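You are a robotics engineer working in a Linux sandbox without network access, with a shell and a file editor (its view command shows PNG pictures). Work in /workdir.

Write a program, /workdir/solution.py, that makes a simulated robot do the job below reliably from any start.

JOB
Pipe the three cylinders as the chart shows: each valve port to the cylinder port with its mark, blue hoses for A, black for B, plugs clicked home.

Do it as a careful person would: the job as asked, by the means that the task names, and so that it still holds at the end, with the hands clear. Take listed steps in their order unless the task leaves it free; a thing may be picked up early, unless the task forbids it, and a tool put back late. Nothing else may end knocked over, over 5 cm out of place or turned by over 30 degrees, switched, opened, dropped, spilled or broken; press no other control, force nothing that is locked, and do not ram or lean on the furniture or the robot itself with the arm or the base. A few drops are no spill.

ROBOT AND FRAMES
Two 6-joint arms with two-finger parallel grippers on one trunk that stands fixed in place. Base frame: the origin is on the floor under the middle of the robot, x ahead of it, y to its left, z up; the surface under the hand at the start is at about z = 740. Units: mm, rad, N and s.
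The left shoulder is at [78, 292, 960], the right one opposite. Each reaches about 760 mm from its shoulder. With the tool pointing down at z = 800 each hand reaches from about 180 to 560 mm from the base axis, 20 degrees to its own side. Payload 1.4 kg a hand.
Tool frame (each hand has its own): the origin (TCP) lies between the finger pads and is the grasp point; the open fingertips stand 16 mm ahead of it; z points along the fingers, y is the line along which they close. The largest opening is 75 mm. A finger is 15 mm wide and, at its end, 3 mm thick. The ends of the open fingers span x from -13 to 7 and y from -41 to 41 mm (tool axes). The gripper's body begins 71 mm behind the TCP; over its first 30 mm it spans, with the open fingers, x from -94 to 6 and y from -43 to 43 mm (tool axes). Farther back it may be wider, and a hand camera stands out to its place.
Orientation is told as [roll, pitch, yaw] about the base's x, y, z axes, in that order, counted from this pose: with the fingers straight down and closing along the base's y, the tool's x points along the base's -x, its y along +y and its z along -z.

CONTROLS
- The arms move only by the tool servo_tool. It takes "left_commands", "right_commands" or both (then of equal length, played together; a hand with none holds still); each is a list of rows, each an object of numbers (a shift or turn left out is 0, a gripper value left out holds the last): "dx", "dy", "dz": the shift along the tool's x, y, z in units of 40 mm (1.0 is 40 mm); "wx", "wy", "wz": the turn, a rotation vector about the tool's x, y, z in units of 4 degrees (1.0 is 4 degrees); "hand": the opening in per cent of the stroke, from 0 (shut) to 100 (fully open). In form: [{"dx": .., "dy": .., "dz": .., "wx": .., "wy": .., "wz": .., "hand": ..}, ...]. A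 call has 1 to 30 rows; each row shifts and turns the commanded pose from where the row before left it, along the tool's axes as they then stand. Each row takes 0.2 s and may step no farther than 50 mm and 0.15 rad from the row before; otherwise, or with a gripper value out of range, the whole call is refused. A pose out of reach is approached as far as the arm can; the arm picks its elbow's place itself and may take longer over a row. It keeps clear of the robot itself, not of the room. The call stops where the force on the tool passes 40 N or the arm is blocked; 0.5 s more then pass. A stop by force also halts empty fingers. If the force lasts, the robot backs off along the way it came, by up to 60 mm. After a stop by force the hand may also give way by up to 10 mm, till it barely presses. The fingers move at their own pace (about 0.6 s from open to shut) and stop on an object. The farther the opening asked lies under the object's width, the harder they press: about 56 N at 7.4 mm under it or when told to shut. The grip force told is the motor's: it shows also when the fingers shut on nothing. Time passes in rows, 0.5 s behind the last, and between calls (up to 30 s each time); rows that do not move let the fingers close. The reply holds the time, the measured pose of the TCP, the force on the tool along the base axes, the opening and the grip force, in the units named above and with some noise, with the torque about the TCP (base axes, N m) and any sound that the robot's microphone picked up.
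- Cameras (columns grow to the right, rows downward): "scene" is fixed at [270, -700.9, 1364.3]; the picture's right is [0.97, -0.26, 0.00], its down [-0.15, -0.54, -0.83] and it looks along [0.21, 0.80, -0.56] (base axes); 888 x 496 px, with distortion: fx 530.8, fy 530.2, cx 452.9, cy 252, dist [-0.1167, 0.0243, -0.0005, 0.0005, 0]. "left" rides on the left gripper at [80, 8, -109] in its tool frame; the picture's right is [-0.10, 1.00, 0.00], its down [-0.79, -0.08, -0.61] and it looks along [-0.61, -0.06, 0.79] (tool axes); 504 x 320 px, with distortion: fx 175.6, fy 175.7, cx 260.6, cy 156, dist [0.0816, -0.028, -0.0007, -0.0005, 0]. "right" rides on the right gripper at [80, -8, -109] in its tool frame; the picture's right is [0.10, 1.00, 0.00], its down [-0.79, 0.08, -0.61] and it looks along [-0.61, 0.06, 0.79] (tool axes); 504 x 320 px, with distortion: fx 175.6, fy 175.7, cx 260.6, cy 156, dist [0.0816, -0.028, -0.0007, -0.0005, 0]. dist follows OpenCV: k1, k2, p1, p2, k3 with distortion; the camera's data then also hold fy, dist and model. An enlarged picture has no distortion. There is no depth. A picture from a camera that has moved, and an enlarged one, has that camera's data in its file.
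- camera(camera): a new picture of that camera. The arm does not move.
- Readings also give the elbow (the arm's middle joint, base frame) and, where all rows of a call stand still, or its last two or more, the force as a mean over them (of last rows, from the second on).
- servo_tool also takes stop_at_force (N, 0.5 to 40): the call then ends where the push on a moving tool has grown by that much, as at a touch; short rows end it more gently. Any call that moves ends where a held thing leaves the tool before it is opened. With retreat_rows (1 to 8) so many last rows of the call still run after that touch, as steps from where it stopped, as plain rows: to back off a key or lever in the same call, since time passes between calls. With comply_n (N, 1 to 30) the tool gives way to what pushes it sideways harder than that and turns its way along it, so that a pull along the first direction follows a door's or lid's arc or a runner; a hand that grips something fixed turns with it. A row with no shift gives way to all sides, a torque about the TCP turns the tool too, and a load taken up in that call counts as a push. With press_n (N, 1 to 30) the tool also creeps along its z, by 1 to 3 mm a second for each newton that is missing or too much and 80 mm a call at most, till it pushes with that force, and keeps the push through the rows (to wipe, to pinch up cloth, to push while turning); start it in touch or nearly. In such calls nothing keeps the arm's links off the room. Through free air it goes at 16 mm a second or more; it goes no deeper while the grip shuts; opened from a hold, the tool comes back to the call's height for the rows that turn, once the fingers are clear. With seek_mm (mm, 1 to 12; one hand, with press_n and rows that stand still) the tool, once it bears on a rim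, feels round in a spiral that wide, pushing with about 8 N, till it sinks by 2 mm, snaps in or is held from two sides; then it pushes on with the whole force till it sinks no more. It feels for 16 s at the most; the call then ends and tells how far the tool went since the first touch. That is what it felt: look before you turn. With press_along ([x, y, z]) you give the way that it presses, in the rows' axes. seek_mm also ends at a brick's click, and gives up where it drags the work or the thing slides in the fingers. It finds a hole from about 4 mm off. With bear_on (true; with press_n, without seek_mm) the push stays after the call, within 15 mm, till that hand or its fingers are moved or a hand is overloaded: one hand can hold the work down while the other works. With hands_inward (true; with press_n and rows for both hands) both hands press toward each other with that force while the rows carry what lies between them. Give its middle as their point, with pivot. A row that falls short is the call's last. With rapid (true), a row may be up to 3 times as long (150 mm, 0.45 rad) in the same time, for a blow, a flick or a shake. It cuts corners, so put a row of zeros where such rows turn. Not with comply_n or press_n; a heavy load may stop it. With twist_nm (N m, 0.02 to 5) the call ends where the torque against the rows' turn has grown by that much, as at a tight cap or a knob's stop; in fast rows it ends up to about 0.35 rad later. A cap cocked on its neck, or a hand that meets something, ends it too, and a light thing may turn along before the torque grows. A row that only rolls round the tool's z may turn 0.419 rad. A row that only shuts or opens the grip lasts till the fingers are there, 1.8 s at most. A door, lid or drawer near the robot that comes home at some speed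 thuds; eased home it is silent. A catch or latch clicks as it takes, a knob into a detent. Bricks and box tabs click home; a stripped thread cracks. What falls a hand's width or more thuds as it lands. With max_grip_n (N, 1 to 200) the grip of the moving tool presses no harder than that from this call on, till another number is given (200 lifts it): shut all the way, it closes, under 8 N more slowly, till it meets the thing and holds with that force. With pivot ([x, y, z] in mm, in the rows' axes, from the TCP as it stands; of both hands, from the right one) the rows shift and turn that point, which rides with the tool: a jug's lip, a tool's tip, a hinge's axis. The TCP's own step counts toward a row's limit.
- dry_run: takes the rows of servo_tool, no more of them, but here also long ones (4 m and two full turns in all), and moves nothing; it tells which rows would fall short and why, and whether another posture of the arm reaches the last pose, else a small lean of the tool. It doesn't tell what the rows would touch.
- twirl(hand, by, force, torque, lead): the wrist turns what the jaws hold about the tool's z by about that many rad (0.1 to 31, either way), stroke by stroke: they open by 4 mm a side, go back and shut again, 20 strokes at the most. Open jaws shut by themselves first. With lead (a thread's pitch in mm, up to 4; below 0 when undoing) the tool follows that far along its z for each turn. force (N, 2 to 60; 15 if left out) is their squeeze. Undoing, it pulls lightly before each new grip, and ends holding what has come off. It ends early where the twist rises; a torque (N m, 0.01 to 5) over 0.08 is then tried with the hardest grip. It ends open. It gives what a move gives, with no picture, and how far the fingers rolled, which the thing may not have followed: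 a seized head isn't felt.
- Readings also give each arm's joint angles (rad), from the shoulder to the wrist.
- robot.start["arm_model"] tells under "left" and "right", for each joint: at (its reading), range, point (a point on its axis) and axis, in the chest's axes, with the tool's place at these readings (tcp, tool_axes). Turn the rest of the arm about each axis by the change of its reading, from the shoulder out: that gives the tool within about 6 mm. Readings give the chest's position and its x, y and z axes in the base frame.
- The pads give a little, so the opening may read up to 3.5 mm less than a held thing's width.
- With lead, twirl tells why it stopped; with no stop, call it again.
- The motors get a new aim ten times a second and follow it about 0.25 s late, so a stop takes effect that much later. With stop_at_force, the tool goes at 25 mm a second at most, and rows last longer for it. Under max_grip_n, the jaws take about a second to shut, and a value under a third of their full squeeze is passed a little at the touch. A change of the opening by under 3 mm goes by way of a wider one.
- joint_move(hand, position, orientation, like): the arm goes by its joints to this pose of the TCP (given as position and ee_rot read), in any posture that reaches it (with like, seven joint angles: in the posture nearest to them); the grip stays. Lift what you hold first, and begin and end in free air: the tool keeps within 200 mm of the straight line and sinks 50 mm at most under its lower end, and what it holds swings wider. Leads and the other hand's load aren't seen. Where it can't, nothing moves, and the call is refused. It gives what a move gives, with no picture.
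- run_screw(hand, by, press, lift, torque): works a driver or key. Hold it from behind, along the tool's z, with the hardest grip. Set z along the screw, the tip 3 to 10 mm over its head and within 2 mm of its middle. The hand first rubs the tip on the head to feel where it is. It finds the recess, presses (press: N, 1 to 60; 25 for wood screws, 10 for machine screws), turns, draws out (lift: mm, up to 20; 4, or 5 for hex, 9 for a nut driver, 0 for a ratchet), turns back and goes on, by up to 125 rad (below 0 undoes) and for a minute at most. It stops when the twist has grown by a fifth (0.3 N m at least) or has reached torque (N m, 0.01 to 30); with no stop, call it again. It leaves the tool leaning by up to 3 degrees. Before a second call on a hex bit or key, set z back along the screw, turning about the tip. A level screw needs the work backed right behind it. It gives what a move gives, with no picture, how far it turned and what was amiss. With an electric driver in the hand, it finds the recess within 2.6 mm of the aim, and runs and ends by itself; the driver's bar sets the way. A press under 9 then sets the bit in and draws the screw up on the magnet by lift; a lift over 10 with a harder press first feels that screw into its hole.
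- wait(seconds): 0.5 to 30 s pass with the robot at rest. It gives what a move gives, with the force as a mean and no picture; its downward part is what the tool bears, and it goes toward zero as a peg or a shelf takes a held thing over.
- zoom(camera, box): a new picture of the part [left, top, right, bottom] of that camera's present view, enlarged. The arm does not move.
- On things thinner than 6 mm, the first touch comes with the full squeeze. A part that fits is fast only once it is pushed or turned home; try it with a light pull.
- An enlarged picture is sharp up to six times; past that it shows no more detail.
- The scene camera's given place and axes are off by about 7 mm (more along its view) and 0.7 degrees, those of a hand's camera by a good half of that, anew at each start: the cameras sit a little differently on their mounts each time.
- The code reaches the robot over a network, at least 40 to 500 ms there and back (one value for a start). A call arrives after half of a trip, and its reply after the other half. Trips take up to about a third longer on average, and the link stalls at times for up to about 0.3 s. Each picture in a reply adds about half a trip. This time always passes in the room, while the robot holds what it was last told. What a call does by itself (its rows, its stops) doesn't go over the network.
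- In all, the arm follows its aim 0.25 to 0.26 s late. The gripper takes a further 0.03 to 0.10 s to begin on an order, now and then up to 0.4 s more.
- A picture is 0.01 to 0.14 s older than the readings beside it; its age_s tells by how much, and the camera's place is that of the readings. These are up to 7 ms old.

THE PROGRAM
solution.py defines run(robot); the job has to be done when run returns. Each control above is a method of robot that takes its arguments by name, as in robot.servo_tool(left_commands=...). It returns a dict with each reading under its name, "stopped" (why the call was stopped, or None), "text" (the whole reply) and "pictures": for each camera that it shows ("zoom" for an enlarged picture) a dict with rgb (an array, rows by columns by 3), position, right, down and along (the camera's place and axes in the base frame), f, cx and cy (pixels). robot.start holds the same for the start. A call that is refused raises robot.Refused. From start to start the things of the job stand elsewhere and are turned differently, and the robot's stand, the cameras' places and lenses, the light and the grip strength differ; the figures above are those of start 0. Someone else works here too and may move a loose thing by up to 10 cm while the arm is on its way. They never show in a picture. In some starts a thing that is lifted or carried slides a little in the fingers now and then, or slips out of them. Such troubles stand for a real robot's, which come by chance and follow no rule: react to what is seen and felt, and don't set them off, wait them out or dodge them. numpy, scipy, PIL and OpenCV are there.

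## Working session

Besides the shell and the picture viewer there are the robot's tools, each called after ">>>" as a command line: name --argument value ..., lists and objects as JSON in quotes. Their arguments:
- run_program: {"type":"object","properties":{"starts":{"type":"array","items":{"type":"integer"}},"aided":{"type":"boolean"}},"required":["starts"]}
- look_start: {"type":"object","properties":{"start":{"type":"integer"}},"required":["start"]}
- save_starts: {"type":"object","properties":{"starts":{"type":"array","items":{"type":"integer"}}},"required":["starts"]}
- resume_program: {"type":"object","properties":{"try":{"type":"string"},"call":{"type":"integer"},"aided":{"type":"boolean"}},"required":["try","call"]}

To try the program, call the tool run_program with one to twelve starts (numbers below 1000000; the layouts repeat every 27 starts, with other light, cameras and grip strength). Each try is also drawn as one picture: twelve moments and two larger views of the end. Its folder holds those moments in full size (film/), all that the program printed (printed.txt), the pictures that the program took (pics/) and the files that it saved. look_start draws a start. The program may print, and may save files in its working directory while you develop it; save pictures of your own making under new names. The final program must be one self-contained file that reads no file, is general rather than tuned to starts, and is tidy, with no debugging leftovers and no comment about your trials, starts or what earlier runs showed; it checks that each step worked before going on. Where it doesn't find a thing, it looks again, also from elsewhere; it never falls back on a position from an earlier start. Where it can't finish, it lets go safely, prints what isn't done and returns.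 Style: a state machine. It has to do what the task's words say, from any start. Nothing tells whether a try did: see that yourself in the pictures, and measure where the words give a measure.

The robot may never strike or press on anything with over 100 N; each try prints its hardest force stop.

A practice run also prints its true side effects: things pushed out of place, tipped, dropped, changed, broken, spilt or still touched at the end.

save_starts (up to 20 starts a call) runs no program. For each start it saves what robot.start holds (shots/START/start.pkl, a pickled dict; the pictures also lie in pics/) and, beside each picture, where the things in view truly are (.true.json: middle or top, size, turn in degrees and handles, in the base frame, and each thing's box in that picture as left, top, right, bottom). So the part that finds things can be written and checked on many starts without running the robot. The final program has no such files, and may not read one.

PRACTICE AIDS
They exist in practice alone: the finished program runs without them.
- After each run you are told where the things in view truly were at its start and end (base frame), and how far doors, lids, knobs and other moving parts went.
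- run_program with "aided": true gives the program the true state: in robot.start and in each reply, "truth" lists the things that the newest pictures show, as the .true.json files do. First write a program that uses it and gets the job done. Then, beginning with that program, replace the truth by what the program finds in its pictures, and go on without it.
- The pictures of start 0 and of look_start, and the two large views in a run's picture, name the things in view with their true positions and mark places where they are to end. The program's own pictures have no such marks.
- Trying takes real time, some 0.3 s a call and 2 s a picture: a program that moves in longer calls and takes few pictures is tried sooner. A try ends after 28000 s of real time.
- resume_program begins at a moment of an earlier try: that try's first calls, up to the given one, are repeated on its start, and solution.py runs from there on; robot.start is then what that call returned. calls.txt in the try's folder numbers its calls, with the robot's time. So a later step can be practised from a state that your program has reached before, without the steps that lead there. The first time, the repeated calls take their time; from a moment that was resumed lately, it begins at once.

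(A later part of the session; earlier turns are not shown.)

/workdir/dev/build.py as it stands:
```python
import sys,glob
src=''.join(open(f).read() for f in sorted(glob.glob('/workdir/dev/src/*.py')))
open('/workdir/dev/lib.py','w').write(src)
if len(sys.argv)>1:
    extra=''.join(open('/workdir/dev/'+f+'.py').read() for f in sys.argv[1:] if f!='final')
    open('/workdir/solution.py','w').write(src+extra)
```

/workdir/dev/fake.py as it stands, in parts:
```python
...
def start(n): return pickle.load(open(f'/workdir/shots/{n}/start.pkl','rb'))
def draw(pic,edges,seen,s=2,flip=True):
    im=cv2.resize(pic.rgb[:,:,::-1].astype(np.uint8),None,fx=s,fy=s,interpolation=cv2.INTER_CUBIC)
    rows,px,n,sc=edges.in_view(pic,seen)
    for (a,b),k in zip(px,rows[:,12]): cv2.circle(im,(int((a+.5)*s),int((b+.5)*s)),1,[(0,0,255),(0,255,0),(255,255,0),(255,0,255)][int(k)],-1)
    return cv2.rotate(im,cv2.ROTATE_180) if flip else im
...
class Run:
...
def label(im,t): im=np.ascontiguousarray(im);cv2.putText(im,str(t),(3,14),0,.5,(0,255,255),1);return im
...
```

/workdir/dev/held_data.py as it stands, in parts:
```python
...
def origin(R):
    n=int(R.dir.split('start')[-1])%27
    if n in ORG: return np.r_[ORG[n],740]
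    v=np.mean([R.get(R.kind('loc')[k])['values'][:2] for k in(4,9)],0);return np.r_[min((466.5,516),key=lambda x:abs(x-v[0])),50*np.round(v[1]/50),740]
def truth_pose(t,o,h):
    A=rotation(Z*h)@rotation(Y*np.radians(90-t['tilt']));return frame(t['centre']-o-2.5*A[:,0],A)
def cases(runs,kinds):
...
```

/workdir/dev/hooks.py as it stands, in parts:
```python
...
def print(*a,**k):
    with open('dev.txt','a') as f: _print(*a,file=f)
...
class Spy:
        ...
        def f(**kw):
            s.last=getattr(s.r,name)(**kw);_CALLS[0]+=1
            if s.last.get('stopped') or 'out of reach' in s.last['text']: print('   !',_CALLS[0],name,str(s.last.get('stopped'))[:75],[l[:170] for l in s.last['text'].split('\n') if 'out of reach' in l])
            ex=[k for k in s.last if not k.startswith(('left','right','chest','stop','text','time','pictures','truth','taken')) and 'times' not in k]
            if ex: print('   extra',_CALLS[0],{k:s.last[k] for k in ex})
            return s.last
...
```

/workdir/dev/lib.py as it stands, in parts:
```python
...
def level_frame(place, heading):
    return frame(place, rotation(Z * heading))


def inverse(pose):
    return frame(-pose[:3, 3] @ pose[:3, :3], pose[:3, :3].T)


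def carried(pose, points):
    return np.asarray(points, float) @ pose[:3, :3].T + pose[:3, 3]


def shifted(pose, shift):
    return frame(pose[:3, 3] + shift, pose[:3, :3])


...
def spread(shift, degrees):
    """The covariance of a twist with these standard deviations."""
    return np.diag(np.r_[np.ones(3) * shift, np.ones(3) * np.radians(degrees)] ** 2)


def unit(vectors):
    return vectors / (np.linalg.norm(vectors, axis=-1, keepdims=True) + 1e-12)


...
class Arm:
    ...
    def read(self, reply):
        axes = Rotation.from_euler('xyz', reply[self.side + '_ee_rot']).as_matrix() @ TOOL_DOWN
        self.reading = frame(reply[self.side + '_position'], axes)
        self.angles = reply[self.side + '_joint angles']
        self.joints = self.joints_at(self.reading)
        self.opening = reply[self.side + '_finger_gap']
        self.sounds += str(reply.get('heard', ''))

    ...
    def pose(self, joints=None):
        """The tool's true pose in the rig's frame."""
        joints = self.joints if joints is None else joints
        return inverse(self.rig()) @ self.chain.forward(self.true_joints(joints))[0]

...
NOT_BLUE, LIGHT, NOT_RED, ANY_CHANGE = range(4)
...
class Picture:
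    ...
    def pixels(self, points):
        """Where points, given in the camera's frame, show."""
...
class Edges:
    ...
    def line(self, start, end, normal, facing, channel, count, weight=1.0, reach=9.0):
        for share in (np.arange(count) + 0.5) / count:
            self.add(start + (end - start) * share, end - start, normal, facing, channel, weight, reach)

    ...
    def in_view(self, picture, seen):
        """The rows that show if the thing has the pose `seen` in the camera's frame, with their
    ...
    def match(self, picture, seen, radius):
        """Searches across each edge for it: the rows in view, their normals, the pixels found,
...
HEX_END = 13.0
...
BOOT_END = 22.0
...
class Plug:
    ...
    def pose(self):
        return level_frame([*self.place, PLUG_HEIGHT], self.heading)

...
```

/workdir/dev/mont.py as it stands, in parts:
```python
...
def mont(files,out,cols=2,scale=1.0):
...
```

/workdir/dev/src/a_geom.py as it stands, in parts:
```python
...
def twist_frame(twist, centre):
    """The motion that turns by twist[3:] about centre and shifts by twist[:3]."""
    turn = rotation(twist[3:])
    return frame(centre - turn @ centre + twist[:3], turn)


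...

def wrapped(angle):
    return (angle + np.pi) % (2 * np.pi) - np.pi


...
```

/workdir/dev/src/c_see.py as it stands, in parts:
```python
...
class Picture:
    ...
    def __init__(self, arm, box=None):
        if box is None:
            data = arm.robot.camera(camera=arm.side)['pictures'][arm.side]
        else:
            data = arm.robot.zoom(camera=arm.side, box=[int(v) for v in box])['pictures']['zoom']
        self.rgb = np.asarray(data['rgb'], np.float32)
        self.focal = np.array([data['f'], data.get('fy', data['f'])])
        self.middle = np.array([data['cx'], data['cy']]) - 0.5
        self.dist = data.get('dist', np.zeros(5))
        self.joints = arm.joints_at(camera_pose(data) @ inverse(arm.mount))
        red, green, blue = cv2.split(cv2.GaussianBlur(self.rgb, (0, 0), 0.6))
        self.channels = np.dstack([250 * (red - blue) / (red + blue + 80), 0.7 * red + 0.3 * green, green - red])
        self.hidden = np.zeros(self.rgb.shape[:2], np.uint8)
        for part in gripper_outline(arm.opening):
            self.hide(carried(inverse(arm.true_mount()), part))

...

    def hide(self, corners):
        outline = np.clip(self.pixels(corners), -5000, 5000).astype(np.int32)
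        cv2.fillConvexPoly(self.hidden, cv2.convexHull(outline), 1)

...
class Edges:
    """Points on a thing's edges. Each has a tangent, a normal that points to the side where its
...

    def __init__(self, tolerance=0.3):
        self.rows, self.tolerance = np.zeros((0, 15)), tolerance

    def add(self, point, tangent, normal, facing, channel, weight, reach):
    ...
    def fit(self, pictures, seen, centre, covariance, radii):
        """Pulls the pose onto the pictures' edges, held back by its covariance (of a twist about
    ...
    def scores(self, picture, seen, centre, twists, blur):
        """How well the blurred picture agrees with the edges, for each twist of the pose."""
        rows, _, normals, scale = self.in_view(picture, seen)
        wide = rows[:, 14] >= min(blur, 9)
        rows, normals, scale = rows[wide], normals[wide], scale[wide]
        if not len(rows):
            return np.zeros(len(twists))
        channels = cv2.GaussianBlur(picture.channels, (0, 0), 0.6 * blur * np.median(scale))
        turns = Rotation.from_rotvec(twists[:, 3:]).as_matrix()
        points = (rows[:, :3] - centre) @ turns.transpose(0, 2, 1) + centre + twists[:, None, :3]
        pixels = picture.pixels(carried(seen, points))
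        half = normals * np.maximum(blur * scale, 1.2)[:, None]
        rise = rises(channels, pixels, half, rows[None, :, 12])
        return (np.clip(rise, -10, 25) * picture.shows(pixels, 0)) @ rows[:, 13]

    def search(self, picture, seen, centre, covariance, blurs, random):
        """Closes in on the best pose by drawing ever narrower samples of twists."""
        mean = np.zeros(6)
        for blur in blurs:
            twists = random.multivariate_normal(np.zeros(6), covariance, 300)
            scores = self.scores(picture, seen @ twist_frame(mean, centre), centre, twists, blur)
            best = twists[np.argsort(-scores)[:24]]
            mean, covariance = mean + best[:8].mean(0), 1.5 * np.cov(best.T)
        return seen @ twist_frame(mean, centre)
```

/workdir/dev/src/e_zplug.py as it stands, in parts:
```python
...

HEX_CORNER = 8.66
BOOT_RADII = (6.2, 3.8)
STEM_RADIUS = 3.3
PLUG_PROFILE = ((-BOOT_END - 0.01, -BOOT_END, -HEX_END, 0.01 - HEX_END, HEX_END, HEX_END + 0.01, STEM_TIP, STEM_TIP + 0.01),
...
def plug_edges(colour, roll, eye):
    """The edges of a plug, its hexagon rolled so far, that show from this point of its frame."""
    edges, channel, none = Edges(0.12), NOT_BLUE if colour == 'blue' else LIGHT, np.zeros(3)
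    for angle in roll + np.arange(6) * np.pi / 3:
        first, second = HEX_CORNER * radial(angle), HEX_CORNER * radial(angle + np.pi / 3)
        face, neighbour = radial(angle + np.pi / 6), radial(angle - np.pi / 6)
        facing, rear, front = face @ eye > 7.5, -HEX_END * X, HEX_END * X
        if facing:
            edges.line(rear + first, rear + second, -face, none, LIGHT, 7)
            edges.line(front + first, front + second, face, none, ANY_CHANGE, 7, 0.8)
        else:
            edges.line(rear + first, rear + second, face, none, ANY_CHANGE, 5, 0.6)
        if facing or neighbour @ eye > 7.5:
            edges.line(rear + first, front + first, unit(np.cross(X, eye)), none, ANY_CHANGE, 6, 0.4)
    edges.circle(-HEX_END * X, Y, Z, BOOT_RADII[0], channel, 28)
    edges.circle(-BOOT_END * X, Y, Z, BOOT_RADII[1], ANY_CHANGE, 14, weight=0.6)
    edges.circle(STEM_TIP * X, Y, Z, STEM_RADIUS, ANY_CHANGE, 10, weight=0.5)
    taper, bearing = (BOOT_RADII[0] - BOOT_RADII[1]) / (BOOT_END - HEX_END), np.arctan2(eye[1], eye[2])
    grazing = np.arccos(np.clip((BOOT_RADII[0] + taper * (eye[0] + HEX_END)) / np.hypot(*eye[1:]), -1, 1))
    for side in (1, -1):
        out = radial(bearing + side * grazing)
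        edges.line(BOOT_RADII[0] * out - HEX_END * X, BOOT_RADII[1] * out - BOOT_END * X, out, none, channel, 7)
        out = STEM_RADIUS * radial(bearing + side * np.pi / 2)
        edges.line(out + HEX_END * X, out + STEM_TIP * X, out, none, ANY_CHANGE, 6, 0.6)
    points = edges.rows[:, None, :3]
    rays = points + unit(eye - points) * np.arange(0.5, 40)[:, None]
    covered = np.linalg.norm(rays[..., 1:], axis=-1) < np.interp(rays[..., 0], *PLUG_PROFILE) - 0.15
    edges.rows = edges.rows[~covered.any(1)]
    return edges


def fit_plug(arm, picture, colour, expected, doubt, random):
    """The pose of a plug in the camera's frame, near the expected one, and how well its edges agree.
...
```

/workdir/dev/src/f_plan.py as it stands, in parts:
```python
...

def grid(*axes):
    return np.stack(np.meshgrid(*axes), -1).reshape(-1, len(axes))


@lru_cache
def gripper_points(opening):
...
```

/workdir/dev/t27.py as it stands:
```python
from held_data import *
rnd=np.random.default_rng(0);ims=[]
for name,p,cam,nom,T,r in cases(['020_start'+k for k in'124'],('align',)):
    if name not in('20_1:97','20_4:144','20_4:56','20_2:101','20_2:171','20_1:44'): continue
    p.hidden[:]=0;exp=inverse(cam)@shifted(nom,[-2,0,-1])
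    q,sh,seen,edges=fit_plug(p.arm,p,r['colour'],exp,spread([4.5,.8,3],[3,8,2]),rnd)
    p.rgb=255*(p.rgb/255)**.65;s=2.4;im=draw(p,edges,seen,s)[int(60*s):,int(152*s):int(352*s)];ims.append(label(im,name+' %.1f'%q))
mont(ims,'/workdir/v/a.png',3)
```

View /workdir/v/a.png

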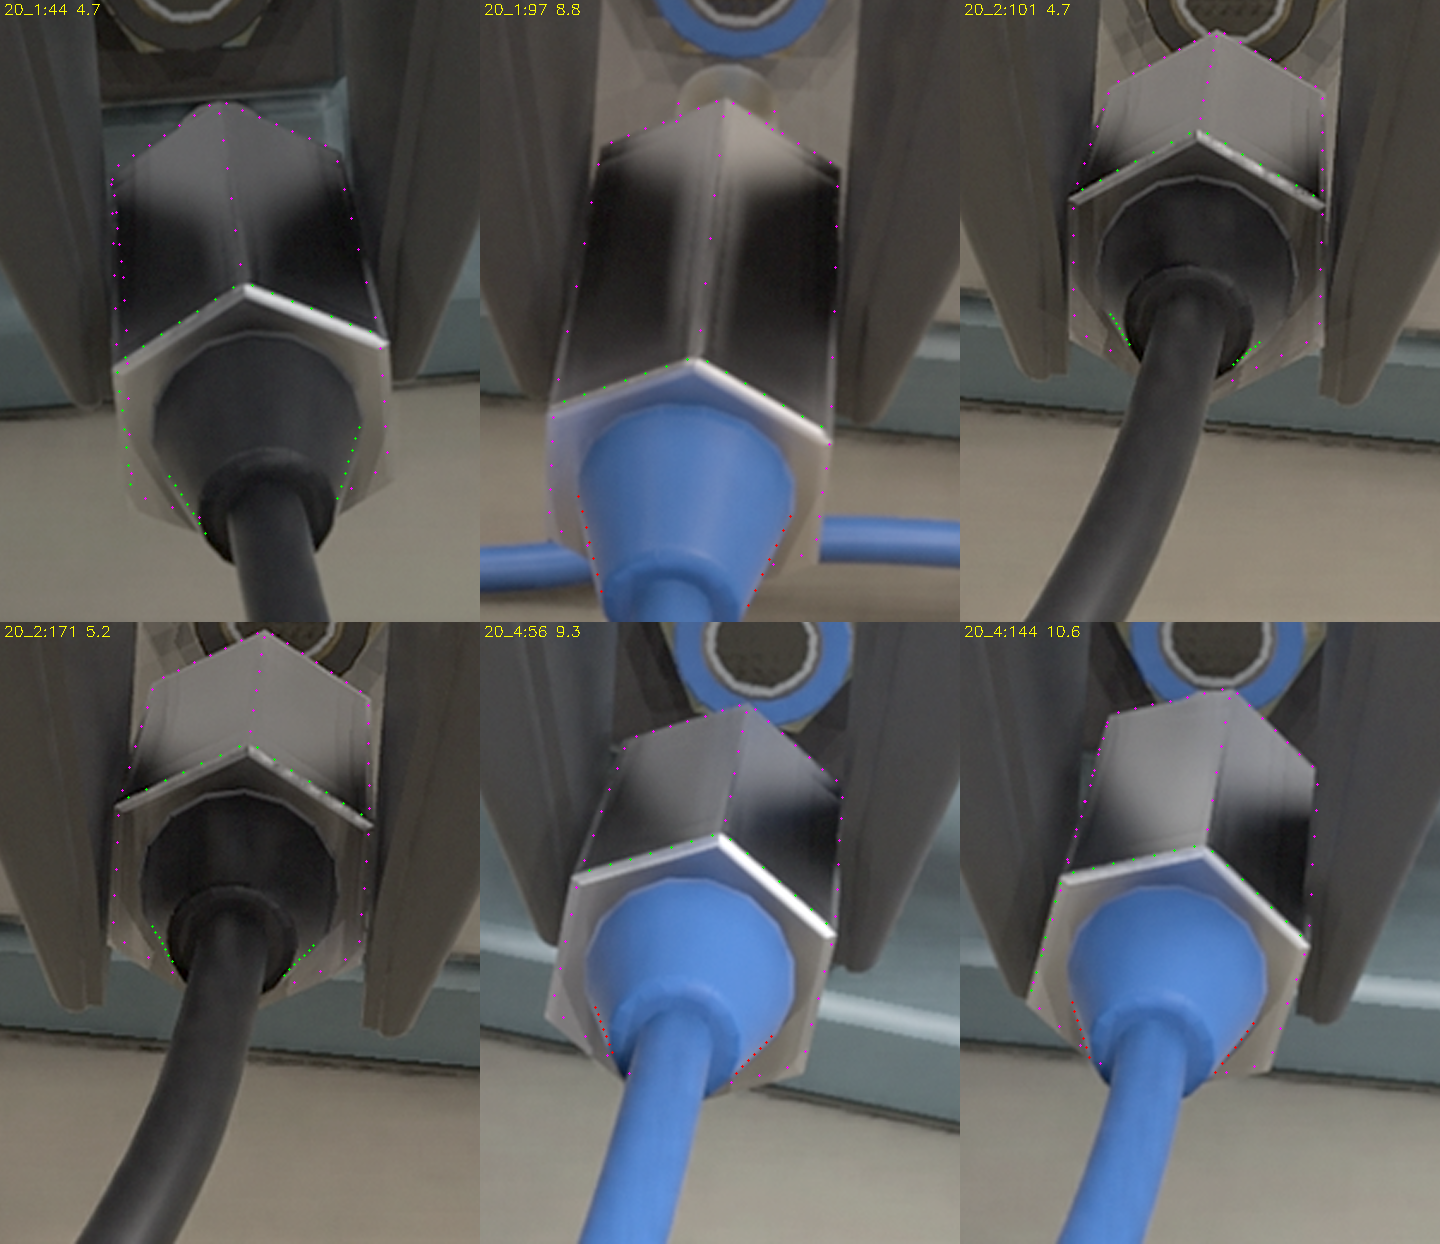

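```bash
cd /workdir/dev; python3 - <<'E'
s=open('src/e_zplug.py').read()
s=s.replace("-HEX_END * X, Y, Z,","-HEX_END * X, Z, Y,").replace("-BOOT_END * X, Y, Z,","-BOOT_END * X, Z, Y,").replace("STEM_TIP * X, Y, Z,","STEM_TIP * X, Z, Y,");open('src/e_zplug.py','w').write(s)
E
python3 build.py; cat > t28.py <<'E'
from held_data import *
rnd=np.random.default_rng(0);G={};E=[]
for name,p,cam,nom,T,r in cases(['020_start'+k for k in'0124']+['017_start0','017_start1'],('align','release')):
    if T is None: continue
    p.hidden[:]=0;exp=inverse(cam)@T
    q,sh,seen,edges=fit_plug(p.arm,p,r['colour'],exp,spread([1.5,.8,1],[3,2,2]),rnd);e=cam@seen
    E.append(np.r_[e[:3,3]-T[:3,3],np.degrees(T[2,0]-e[2,0]),sh,q])
    rows,n,found,good,sc=edges.match(p,seen,.6);px=p.pixels(carried(seen,rows[:,:3]));m=((found-px)*n).sum(1)/sc
    for row,mm,g in zip(rows,m,good):
        x=row[0];rad=np.hypot(*row[1:3]);k=('rearL' if row[12]==LIGHT else 'rearA') if abs(x+13)<.01 and rad>7 else 'base' if abs(x+13)<.01 else 'end' if abs(x+22)<.01 else 'cone' if x<-13 else 'front' if abs(x-13)<.01 else 'long' if x<13 else 'stem'
        if k in('base','end'): k+='_up' if row[2]>.5*rad else '_side'
        G.setdefault(k,[]).append(mm if g else np.nan)
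print(len(E),np.mean(E,0),np.std(E,0))
for k,v in sorted(G.items()): print(k,len(v),'med %.2f mad %.2f found %.2f'%(np.nanmedian(v),np.nanmedian(np.abs(v-np.nanmedian(v))),np.mean(~np.isnan(v))))
E
python3 t28.py
```

```text
33 [ 1.14 -0.22 -0.67 -0.19  0.66 11.23] [0.78 0.62 0.64 1.04 0.04 1.37]
base_side 349 med -0.22 mad 0.14 found 0.99
base_up 297 med -0.43 mad 0.07 found 0.80
cone 462 med -0.04 mad 0.07 found 1.00
end_side 192 med -0.06 mad 0.07 found 0.99
end_up 165 med -0.32 mad 0.13 found 0.65
front 532 med 0.01 mad 0.05 found 0.93
long 654 med 0.00 mad 0.16 found 0.88
rearA 454 med 0.21 mad 0.12 found 0.92
rearL 532 med -0.02 mad 0.03 found 1.00
stem 151 med -0.21 mad 0.20 found 0.87
```

```bash
cd /workdir/dev; python3 - <<'E'
s=open('src/e_zplug.py').read()
s=s.replace("BOOT_RADII = (6.2, 3.8)","BEVEL = 0.5\nBOOT_RADII = (5.9, 3.7)").replace("STEM_RADIUS = 3.3","STEM_RADIUS = 3.1")
s=s.replace("edges.line(rear + first, rear + second, -face, none, LIGHT, 7)","edges.line(rear + BEVEL * X + first, rear + BEVEL * X + second, -face, none, LIGHT, 7)");open('src/e_zplug.py','w').write(s)
E
python3 build.py; python3 t28.py; sed -i 's/^HEX_CORNER = 8.66/HEX_CORNER = 8.6/; s/^BEVEL = 0.5/BEVEL = 0.7/' src/e_zplug.py; python3 build.py; python3 t28.py
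```

```text
33 [-0.56 -0.25 -0.06 -0.42  0.78 14.97] [0.61 0.6  0.47 0.79 0.04 1.72]
base_side 340 med 0.00 mad 0.05 found 1.00
base_up 297 med -0.12 mad 0.07 found 1.00
cone 461 med -0.11 mad 0.12 found 1.00
end_side 191 med -0.15 mad 0.13 found 1.00
end_up 165 med -0.23 mad 0.17 found 0.93
front 518 med 0.01 mad 0.04 found 0.92
long 1160 med -0.02 mad 0.05 found 0.92
rearA 470 med 0.06 mad 0.07 found 0.94
stem 148 med -0.09 mad 0.16 found 0.86
33 [-0.65 -0.25  0.01 -0.66  0.77 14.62] [0.62 0.6  0.52 1.04 0.04 1.62]
base_side 334 med 0.00 mad 0.04 found 1.00
base_up 297 med -0.09 mad 0.07 found 1.00
cone 461 med -0.13 mad 0.12 found 1.00
end_side 188 med -0.15 mad 0.13 found 1.00
end_up 165 med -0.20 mad 0.21 found 0.95
front 518 med 0.01 mad 0.04 found 0.93
long 1160 med -0.02 mad 0.05 found 0.93
rearA 465 med 0.10 mad 0.08 found 0.96
stem 155 med -0.13 mad 0.20 found 0.84
```

```bash
cd /workdir/dev; sed -i 's/^HEX_CORNER = 8.6$/HEX_CORNER = 8.66/; s/^BEVEL = 0.7/BEVEL = 0.45/; s/^BOOT_RADII = .*/BOOT_RADII = (5.9, 3.55)/; s/^STEM_RADIUS = 3.1/STEM_RADIUS = 3.0/' src/e_zplug.py; python3 build.py; cat > t26.py <<'E'
from held_data import *
import time,lib
rnd=np.random.default_rng(0);ims=[];E=[];t0=time.time();n=0
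for name,p,cam,nom,T,r in cases(sys.argv[1:] or ['020_start'+k for k in'0124'],('align',)):
    p.hidden[:]=0;exp=inverse(cam)@shifted(nom,[-2,0,-1]);n+=2
    F=[fit_plug(p.arm,p,r['colour'],exp,spread([4.5,.8,3],[3,8,2]),rnd) for _ in range(2)];es=[cam@f[2] for f in F];e=es[0]
    out='%s %s q%.1f/%.1f sh%.2f '%(name,r['colour'][:3],F[0][0],F[1][0],F[0][1])+'est %s pitch %.0f'%(np.round(e[:3,3]-nom[:3,3],1),np.degrees(nom[2,0]-e[2,0]))
    dd=np.linalg.norm(carried(es[0],27*X)-carried(es[1],27*X));bad=dd>1 or F[0][1]<.68
    if T is not None: d=np.r_[e[:3,3]-T[:3,3],np.degrees(T[2,0]-e[2,0])];E.append(d);out+=' ERR %s'%np.round(d,1);bad|=np.abs(d).max()>2
    if bad: print(out,'dd %.1f'%dd)
print(n//2,np.mean(E,0),np.std(E,0),(time.time()-t0)/n)
E
python3 t26.py
```

```text
20_0:44 bla q10.8/10.0 sh0.63 est [-0.9  0.8 -2.1] pitch -2 dd 0.4
20_1:44 bla q7.3/7.3 sh0.61 est [-3.7 -0.3 -1.2] pitch -1 dd 0.4
20_1:63 bla q9.0/9.0 sh0.66 est [-3.7  0.1 -0.4] pitch 2 dd 0.1
20_1:82 blu q4.4/5.3 sh0.37 est [-1.   0.4 -2.2] pitch -17 ERR [  0.4   0.1   3.3 -15.2] dd 9.5
20_2:86 bla q5.0/5.1 sh0.47 est [-7.9 -0.5  3.5] pitch -20 dd 2.3
20_2:101 bla q6.7/7.1 sh0.60 est [ 5.  -0.3  2. ] pitch 6 dd 1.1
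20_2:105 bla q9.2/8.9 sh0.65 est [ 2.4 -1.   3.4] pitch 5 dd 2.2
20_2:113 bla q9.2/9.5 sh0.66 est [ 4.1 -0.7  2.4] pitch 6 dd 0.2
20_2:117 bla q8.8/9.1 sh0.65 est [ 3.2 -0.7  2.8] pitch 6 dd 1.1
20_2:121 bla q8.5/7.5 sh0.65 est [ 3.2 -0.4  2.7] pitch 6 dd 0.9
20_2:136 bla q6.5/5.9 sh0.60 est [ 5.2 -0.3  1.2] pitch 7 dd 0.6
20_2:140 bla q5.0/5.0 sh0.54 est [ 6.1 -0.2  0.8] pitch 7 dd 0.2
20_2:144 bla q6.2/6.9 sh0.55 est [ 6.1 -0.4  0.9] pitch 6 dd 0.9
20_2:148 bla q6.0/5.1 sh0.58 est [ 5.4 -0.3  1.2] pitch 7 dd 2.4
20_2:152 bla q5.1/6.5 sh0.54 est [ 5.4 -0.2  1.1] pitch 7 dd 0.2
20_2:156 bla q6.0/6.4 sh0.55 est [ 5.9 -0.4  0.9] pitch 6 dd 0.6
20_2:171 bla q7.8/8.4 sh0.66 est [ 5.7 -0.5  2.5] pitch 4 dd 0.1
20_2:175 bla q7.9/8.5 sh0.58 est [ 6.3 -0.7  2.9] pitch 4 dd 2.8
20_2:179 bla q8.2/8.4 sh0.65 est [ 4.3 -1.2  3.6] pitch 3 dd 0.3
20_2:183 bla q8.8/8.7 sh0.65 est [ 5.7 -0.8  3. ] pitch 4 dd 0.1
20_2:187 bla q9.4/8.7 sh0.66 est [ 5.5 -0.7  2.9] pitch 4 dd 0.6
20_2:191 bla q8.3/8.3 sh0.62 est [ 6.4 -0.7  2.8] pitch 4 dd 0.0
20_2:206 bla q4.5/4.5 sh0.52 est [ 5.5 -0.9  5.2] pitch -1 dd 0.9
20_2:210 bla q4.2/4.2 sh0.48 est [ 6.2 -1.   4.6] pitch -0 dd 0.8
20_2:214 bla q4.8/5.1 sh0.48 est [ 7.  -1.4  1.8] pitch 7 dd 0.3
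20_2:267 blu q15.6/14.5 sh0.79 est [-5.9 -0.9 -0.7] pitch -0 ERR [-1.2 -0.4  0.3  0.2] dd 3.4
20_2:271 blu q8.1/8.0 sh0.52 est [-6.7 -0.8  4.2] pitch -16 ERR [ -2.3   0.4   5.2 -15.4] dd 1.2
20_4:56 blu q15.8/15.5 sh0.80 est [-7.1  0.1 -1.1] pitch 4 ERR [-0.7 -0.5 -0.2 -0.8] dd 14.3
20_4:60 blu q17.0/9.3 sh0.85 est [-7.   0.  -1.4] pitch 6 ERR [-0.4  0.4 -0.2 -0.6] dd 13.2
20_4:64 blu q15.0/11.4 sh0.75 est [-7.6  0.2 -1.3] pitch 5 ERR [-0.9 -0.1  0.5 -0.7] dd 8.1
20_4:79 bla q9.2/9.3 sh0.64 est [-3.1 -0.5 -3.1] pitch -3 dd 0.6
20_4:125 blu q11.9/12.0 sh0.65 est [-3.7  0.   2.6] pitch -4 ERR [-2.9 -0.4  2.6 -6.8] dd 0.9
20_4:193 blu q10.5/12.2 sh0.58 est [-9.9 -0.   1. ] pitch -10 ERR [ -2.3  -0.3   3.7 -11.4] dd 3.9
54 [-1.06 -0.06  0.73 -2.31] [0.7  0.31 1.46 4.79] 1.9671581740732547
```

```bash
cd /workdir/dev; python3 - <<'E'
def sub(f,a,b,n=1):
    s=open(f).read();assert s.count(a)>=1,(f,a);open(f,'w').write(s.replace(a,b) if n==0 else s.replace(a,b,n))
f='src/c_see.py'
sub(f,"""    def hide(self, corners):""","""    def blurred(self, sigma):
        level = round(4 * np.log2(sigma))
        if level not in self.blurs:
            self.blurs[level] = cv2.GaussianBlur(self.channels, (0, 0), 2 ** (level / 4))
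        return self.blurs[level]

    def hide(self, corners):""")
sub(f,"self.hidden = np.zeros(self.rgb.shape[:2], np.uint8)","self.blurs, self.hidden = {}, np.zeros(self.rgb.shape[:2], np.uint8)")
sub(f,"channels = cv2.GaussianBlur(picture.channels, (0, 0), 0.6 * blur * np.median(scale))","channels = picture.blurred(0.6 * blur * np.median(scale))")
sub(f,"""    def __init__(self, tolerance=0.3):
        self.rows, self.tolerance = np.zeros((0, 15)), tolerance
""","""    def __init__(self, tolerance=0.3, rows=np.zeros((0, 15))):
        self.tolerance, self.rows = tolerance, rows

    def only(self, chosen):
        return Edges(self.tolerance, self.rows[chosen])
""")
s=open('src/e_zplug.py').read();a=s.index("    edges.rows = edges.rows[~covered")
s=s[:a]+'''    return edges.only(~covered.any(1))


def fit_plug(picture, colour, expected, doubt, random):
    """The pose of a plug in the camera's frame, near the expected one, and how well its edges agree.
    The rear face is sought first, then the way the plug points from there. The doubt is that of a
    twist about the middle of that face."""
    centre, rears, fits = -HEX_END * X, [], []
    for roll in np.arange(5) * np.pi / 15:
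        edges = plug_edges(colour, roll, inverse(expected)[:3, 3])
        rear = edges.only(edges.rows[:, 0] < BEVEL + 0.1 - HEX_END)
        twists = random.multivariate_normal(np.zeros(6), doubt, 2000)
        for twist in twists[np.argsort(-rear.scores(picture, expected, centre, twists, 0.8))[:3]]:
            seen = rear.search(picture, expected @ twist_frame(twist, centre), centre,
                               np.minimum(doubt, spread(2, 4)), (0.7, 0.5, 0.35), random)
            rears.append((rear.strength(picture, seen, 0.35), roll, seen))
    swings = np.radians(grid(0, 0, 0, 0, np.arange(-24, 24.1, 0.8), np.arange(-6, 6.1, 1.5)))
    for _, roll, rear in sorted(rears, key=lambda found: -found[0])[:4]:
        edges = plug_edges(colour, roll, inverse(rear)[:3, 3])
        scores = edges.scores(picture, rear, centre, swings, 0.35)
        for _ in range(3):
            swing = swings[scores.argmax()]
            scores[np.abs(swings[:, 4] - swing[4]) < np.radians(3)] = -np.inf
            seen = rear @ twist_frame(swing, centre)
            edges = plug_edges(colour, roll, inverse(seen)[:3, 3])
            seen, _, _, share = edges.fit([picture], seen, centre, doubt + spread(0, [6, 0, 0]), (0.9, 0.6, 0.4))
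            fits.append((share * edges.strength(picture, seen, 0.15), share, seen, edges))
    return max(fits, key=lambda fit: fit[0])
'''
open('src/e_zplug.py','w').write(s)
sub(f,"""    def search(self""","""    def strength(self, picture, seen, blur):
        return self.scores(picture, seen, np.zeros(3), np.zeros((1, 6)), blur)[0] / self.rows[:, 13].sum()

    def search(self""")
g='''def grid(*axes):
    return np.stack(np.meshgrid(*axes), -1).reshape(-1, len(axes))


'''
sub('src/f_plan.py',g,'');sub('src/a_geom.py','def wrapped',g+'def wrapped')
E
sed -i 's/fit_plug(p.arm,/fit_plug(/' t26.py t27.py t28.py; sed -i 's/F\[0\]\[1\]<.68/F[0][1]<.55/' t26.py; python3 build.py; python3 t26.py
```

```text
20_1:44 bla q7.2/4.2 sh0.60 est [-3.8 -0.2 -1.1] pitch -1 dd 6.8
20_2:86 bla q6.2/6.6 sh0.55 est [-4.1 -0.5 -4. ] pitch -1 dd 0.6
20_2:101 bla q6.2/6.9 sh0.56 est [ 6.8 -0.3  1.3] pitch 6 dd 1.0
20_2:105 bla q9.6/9.5 sh0.65 est [ 4.1 -0.7  2.8] pitch 6 dd 1.8
20_2:117 bla q9.8/10.5 sh0.67 est [ 3.7 -0.7  2.7] pitch 6 dd 1.1
20_2:136 bla q5.7/6.0 sh0.53 est [ 6.8 -0.4  0.6] pitch 7 dd 2.5
20_2:140 bla q3.4/6.2 sh0.44 est [11.  -0.4  1.4] pitch -2 dd 7.2
20_2:144 bla q6.6/6.2 sh0.59 est [ 5.2 -0.4  1.2] pitch 7 dd 1.1
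20_2:148 bla q6.0/5.4 sh0.58 est [ 4.7 -0.2  1.4] pitch 7 dd 2.4
20_2:156 bla q4.9/6.0 sh0.47 est [ 7.8 -0.5  0.3] pitch 6 dd 1.9
20_2:175 bla q8.6/8.2 sh0.68 est [ 4.  -1.2  3.7] pitch 3 dd 2.7
20_2:183 bla q8.1/8.0 sh0.62 est [ 6.1 -0.8  2.9] pitch 4 dd 1.5
20_2:206 bla q2.8/2.9 sh0.40 est [8.1 0.  4.3] pitch -2 dd 6.3
20_2:210 bla q3.0/3.0 sh0.40 est [ 9.7 -0.2  6.2] pitch -11 dd 2.0
20_2:214 bla q2.3/2.7 sh0.31 est [ 8.  -0.5  6.5] pitch -7 dd 10.6
20_2:271 blu q16.1/10.9 sh0.87 est [-5.7 -1.1 -0.4] pitch -0 ERR [-1.3  0.1  0.6  0.1] dd 4.5
20_4:193 blu q15.0/12.5 sh0.79 est [-9.2  0.1 -2.5] pitch 2 ERR [-1.6 -0.2  0.2  0.4] dd 3.1
54 [-0.91 -0.06  0.08 -0.14] [0.35 0.29 0.36 0.38] 1.1319483364069904
```

```bash
cd /workdir/dev; sed -i "s/if name not in(.*): continue/if name not in sys.argv[1:]: continue/" t27.py; python3 t27.py 20_1:44 20_2:86 20_2:206 20_2:214 20_2:140 20_2:175
```

```text
(no output)
```

View /workdir/v/a.png

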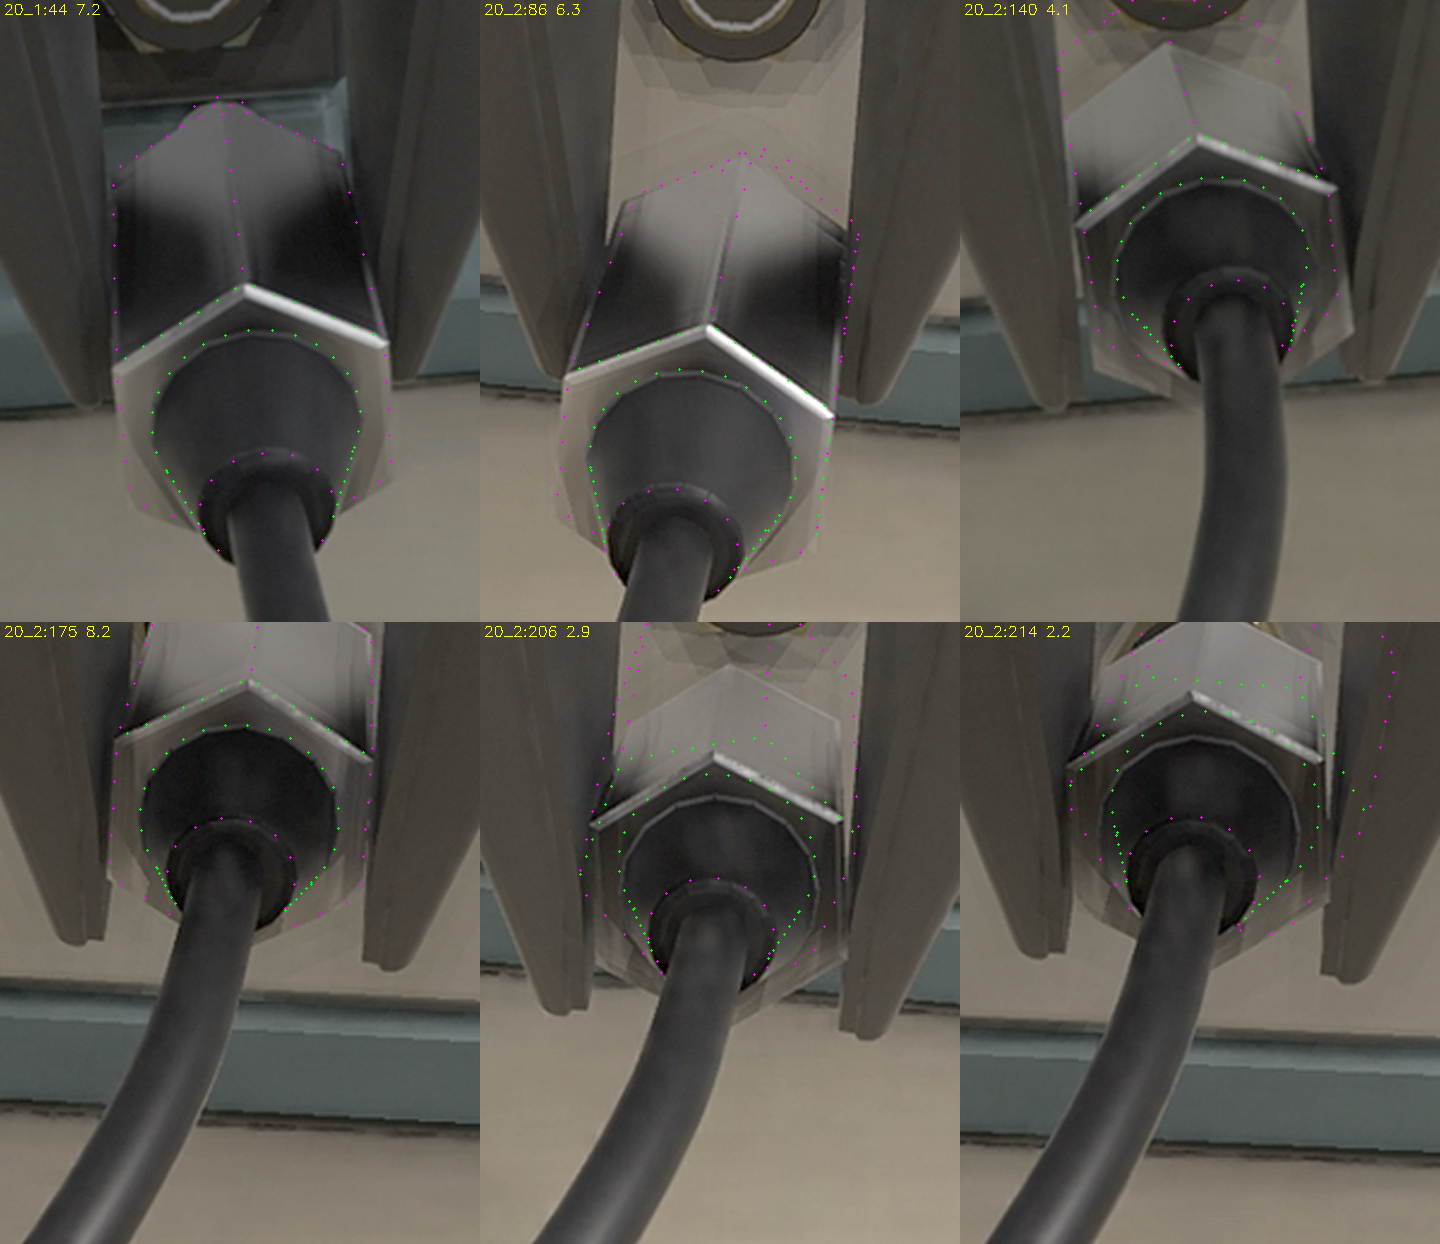

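```bash
cd /workdir/dev; python3 - <<'E'
s=open('src/e_zplug.py').read();a=s.index("def fit_plug")
s=s[:a]+'''class Grain:
    """Where a picture has edges, faint or strong, and which way they run: a complex number of
    twice the edge's angle for each pixel."""

    def __init__(self, picture):
        self.picture, self.blurs = picture, {}
        lifted = cv2.GaussianBlur(16 * np.sqrt(picture.rgb + 4), (0, 0), 0.9)
        squares = ((np.gradient(lifted, axis=1) + 1j * np.gradient(lifted, axis=0)) ** 2).mean(2)
        squares = squares / (cv2.GaussianBlur(np.abs(squares), (0, 0), 3) + 0.5 * np.abs(squares) + GRAIN_K)
        self.field = np.dstack([squares.real, squares.imag]).astype(np.float32)

    def scores(self, edges, seen, centre, twists, blur):
        """The mean agreement with the edges, blurred by so many mm, for each twist of the pose."""
        rows, _, normals, scale = edges.in_view(self.picture, seen)
        if not len(rows):
            return np.zeros(len(twists))
        sigma = round(max(blur * np.median(scale), 0.5), 1)
        if sigma not in self.blurs:
            self.blurs[sigma] = cv2.GaussianBlur(self.field, (0, 0), sigma)
        turns = Rotation.from_rotvec(twists[:, 3:]).as_matrix()
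        points = (rows[:, :3] - centre) @ turns.transpose(0, 2, 1) + centre + twists[:, None, :3]
        pixels = self.picture.pixels(carried(seen, points)).astype(np.float32)
        doubled = np.c_[normals[:, 0] ** 2 - normals[:, 1] ** 2, 2 * normals[:, 0] * normals[:, 1]]
        return (cv2.remap(self.blurs[sigma], pixels, None, cv2.INTER_LINEAR) * doubled).sum(2) @ rows[:, 13] / edges.rows[:, 13].sum()


GRAIN_K = 1.0


def fit_plug(picture, colour, expected, doubt, random):
    """The pose of a plug in the camera's frame, near the expected one, and how well its edges agree.
    The doubt is that of a twist about the middle of the hexagon's rear face."""
    grain, centre, starts, fits = Grain(picture), -HEX_END * X, [], []
    for roll in np.arange(5) * np.pi / 15:
        edges = plug_edges(colour, roll, inverse(expected)[:3, 3])
        twists = random.multivariate_normal(np.zeros(6), doubt, 5000)
        for twist in twists[np.argsort(-grain.scores(edges, expected, centre, twists, 0.5))[:6]]:
            seen = expected @ twist_frame(twist, centre)
            for blur in (0.4, 0.3, 0.2):
                trials = random.multivariate_normal(np.zeros(6), blur ** 2 * sight_doubt(seen), 250)
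                scores = grain.scores(edges, seen, centre, trials, blur)
                seen = seen @ twist_frame(trials[np.argsort(-scores)[:3]].mean(0), centre)
            starts.append((scores.max(), roll, seen))
    for _, roll, seen in sorted(starts, key=lambda start: -start[0])[:8]:
        edges = plug_edges(colour, roll, inverse(seen)[:3, 3])
        seen, _, _, share = edges.fit([picture], seen, centre, doubt + spread(0, [6, 0, 0]), (0.7, 0.5, 0.4, 0.3))
        fits.append((grain.scores(edges, seen, centre, np.zeros((1, 6)), 0.1)[0], share, seen, edges))
    return max(fits, key=lambda fit: fit[0])


def sight_doubt(seen):
    """How a pose that looks nearly right may still be off: mostly along the line of sight."""
    sight = unit(inverse(seen)[:3, 3])
    return spread(1.2, [9, 6, 4]) + 60 * np.pad(np.outer(sight, sight), (0, 3))
'''
open('src/e_zplug.py','w').write(s)
E
sed -i 's/q%.1f\/%.1f/q%.2f\/%.2f/' t26.py; python3 build.py; python3 t26.py
```

```text
20_2:136 bla q0.50/0.50 sh0.60 est [ 7.2 -0.4  0.5] pitch 7 dd 1.7
54 [-0.91 -0.06  0.08 -0.12] [0.34 0.29 0.36 0.37] 1.2205089330673218
```

```bash
cd /workdir/dev; cat > t29.py <<'E'
from held_data import *
import time,lib
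rnd=np.random.default_rng(0);ims=[];E=[];t0=time.time();n=0
for name,p,cam,nom,T,r in cases(sys.argv[1:] or ['020_start'+k for k in'0124'],('pick',)):
    a=p.arm;h=np.arctan2(nom[1,0],nom[0,0]);R=Run('0'+name[:2]+'_start'+name[3:].split(':')[0])
    log=open(R.dir+'/dev.txt').read().split('\n');k=[j for j,l in enumerate(log) if l.startswith('pick call') and 0<=p.no-int(l.split()[-1])<=2][0]
    v=[float(x) for x in log[k-2].split('(')[1].split('|')[0].split(',')];P=level_frame([v[0],v[1],8],np.radians(v[2]));n+=2
    T=[truth_pose(t,origin(R),np.radians(v[2])) for t in r['truth'] if 'plug' in t['name']];T=[t for t in T if np.linalg.norm((t-P)[:3,3])<15]
    F=[fit_plug(p,r['colour'],inverse(cam)@P,spread([3.5,3.5,1.5],[3,4,4]),rnd) for _ in range(2)];es=[cam@f[2] for f in F];e=es[0]
    out='%s %s q%.2f/%.2f sh%.2f '%(name,r['colour'][:3],F[0][0],F[1][0],F[0][1])+'%s p%.0f y%.0f'%(np.round((inverse(P)@e)[:3,3],1),np.degrees(-e[2,0]),np.degrees((inverse(P)@e)[1,0]))
    dd=np.linalg.norm(carried(es[0],27*X)-carried(es[1],27*X))
    if T: T=T[0];d=np.r_[(inverse(T)@e)[:3,3],np.degrees(T[2,0]-e[2,0])];out+=' ERR %s'%np.round(d,1)
    print(out,'dd %.1f'%dd,'NOT' if 'not where' in log[k+2] else '')
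    if F[0][0]<.42 or dd>3 or 'not where' in log[k+2]: p.rgb=255*(p.rgb/255)**.7;ims.append(label(draw(p,F[0][3],F[0][2],1.2)[40:340,152:452],name))
mont(ims[:15],'/workdir/v/a.png',5)
E
python3 t29.py
```

```text
20_0:43 bla q0.50/0.51 sh0.50 [ 4.4  3.4 -6.6] p-2 y3 dd 0.2 
20_1:43 bla q0.57/0.56 sh0.56 [ 1.9 -2.  -4.3] p0 y-1 dd 0.2 
20_1:62 bla q0.44/0.45 sh0.52 [ 1.6  2.8 -3.5] p1 y-3 dd 0.3 
20_1:81 blu q0.58/0.57 sh0.66 [ 0.6 -1.3 -1.3] p0 y-1 ERR [ 1.1  1.2 -1.3  0.5] dd 0.5 
20_1:96 blu q0.59/0.59 sh0.67 [-3.1  1.1  1.6] p-9 y-2 ERR [-1.4 -0.6 -0.6  2.8] dd 0.8 
20_1:131 blu q0.53/0.53 sh0.69 [ 0.4  2.4 -2.1] p1 y2 ERR [ 1.1 -0.2 -2.1  0.9] dd 0.4 
20_1:150 blu q0.59/0.58 sh0.70 [-3.  -0.2  1.2] p1 y-1 ERR [-2.  -0.2  1.2  1.4] dd 1.2 
20_1:161 blu q0.57/0.57 sh0.64 [-1.2  0.1  0.5] p0 y-1 ERR [-1.2  0.   0.5  0.5] dd 0.2 
20_1:172 blu q0.67/0.67 sh0.77 [-2.7  0.3  1.3] p1 y-1 ERR [-1.7  0.2  1.3  1.1] dd 0.6 
20_1:183 blu q0.59/0.61 sh0.68 [-1.8  0.1  0.4] p1 y-1 ERR [-0.8  0.   0.4  0.6] dd 1.1 
20_1:214 blu q0.18/0.16 sh0.18 [-9.6 -3.1  7.7] p5 y19 dd 12.0 NOT
20_1:241 blu q0.17/0.17 sh0.11 [ 9.7 -8.2  0.8] p0 y-9 dd 1.7 NOT
20_2:43 bla q0.22/0.22 sh0.17 [ 4.5  1.4 -0.6] p-7 y-8 dd 1.3 NOT
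20_2:54 bla q0.60/0.60 sh0.62 [-5.4 -1.4 -4.3] p-0 y-0 dd 0.1 
20_2:85 bla q0.55/0.56 sh0.56 [ 2.6  1.  -4.7] p0 y0 dd 1.1 
20_2:100 bla q0.65/0.65 sh0.74 [-1.3 -1.8  1.8] p6 y3 dd 0.7 
20_2:135 bla q0.64/0.63 sh0.68 [-0.5 -2.5  1.3] p6 y4 dd 0.3 
20_2:170 bla q0.57/0.57 sh0.68 [-2.  -2.   1.2] p3 y-2 dd 0.1 
20_2:205 bla q0.64/0.64 sh0.80 [-0.8 -1.8  2.6] p6 y3 dd 0.2 
20_2:232 blu q0.65/0.64 sh0.80 [ 0.4 -1.2 -2.2] p0 y-0 ERR [ 3.9 -0.7 -2.2  0.4] dd 0.2 
20_2:243 blu q0.73/0.73 sh0.84 [-1.4 -1.  -0.5] p0 y-2 ERR [ 0.1  1.5 -0.5  0.5] dd 0.7 
20_2:266 blu q0.60/0.60 sh0.84 [-1.7 -0.3 -2.2] p1 y0 ERR [ 0.8 -0.8 -2.2  1.1] dd 0.4 
20_2:301 blu q0.53/0.53 sh0.70 [-0.9  5.2  7.3] p-8 y4 ERR [-0.3  0.4 -1.3 -0.1] dd 0.1 NOT
20_4:43 blu q0.52/0.52 sh0.65 [-1.1  0.3 -1.3] p1 y-0 ERR [ 2.5 -1.1 -1.3  1.5] dd 0.2 
20_4:78 bla q0.56/0.56 sh0.62 [-2.3 -1.  -4. ] p-0 y-1 dd 0.3 
20_4:105 bla q0.60/0.62 sh0.55 [ 6.   1.  -5.1] p-1 y3 dd 0.9 
20_4:124 blu q0.69/0.70 sh0.71 [-4.4  0.1  1.3] p5 y1 ERR [-1.5  0.   1.   1. ] dd 0.1 
20_4:143 blu q0.61/0.61 sh0.73 [-6.2 -1.7  1.6] p-2 y0 ERR [-1.8 -1.6  1.9  1.2] dd 0.2 
20_4:162 blu q0.72/0.72 sh0.78 [-0.9 -0.6 -0.5] p1 y-1 ERR [ 0.6  0.9 -0.5  0.7] dd 0.6 
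20_4:181 blu q0.63/0.63 sh0.78 [ 1.1  1.9 -0.2] p2 y1 ERR [ 0.8 -0.9 -0.2  1.5] dd 0.4 
20_4:192 blu q0.50/0.50 sh0.62 [ 0.   0.2 -1.1] p2 y3 ERR [ 0.5 -1.2 -1.1  1.6] dd 0.1 
20_4:207 blu q0.21/0.18 sh0.34 [-14.9  -7.2   8.8] p-4 y-11 dd 14.9 NOT
20_4:218 blu q0.15/0.19 sh0.26 [ 5.4 -2.6  2.3] p3 y-6 dd 4.3 NOT
20_4:229 blu q0.22/0.23 sh0.15 [ -9.2 -10.4   6.1] p-1 y-8 dd 9.6 NOT
20_4:240 blu q0.21/0.14 sh0.27 [-11.2  -6.8  -4.3] p1 y-10 dd 4.8 
20_4:251 blu q0.15/0.15 sh0.22 [-1.7 -4.5 -4.8] p1 y4 dd 3.9 NOT
```

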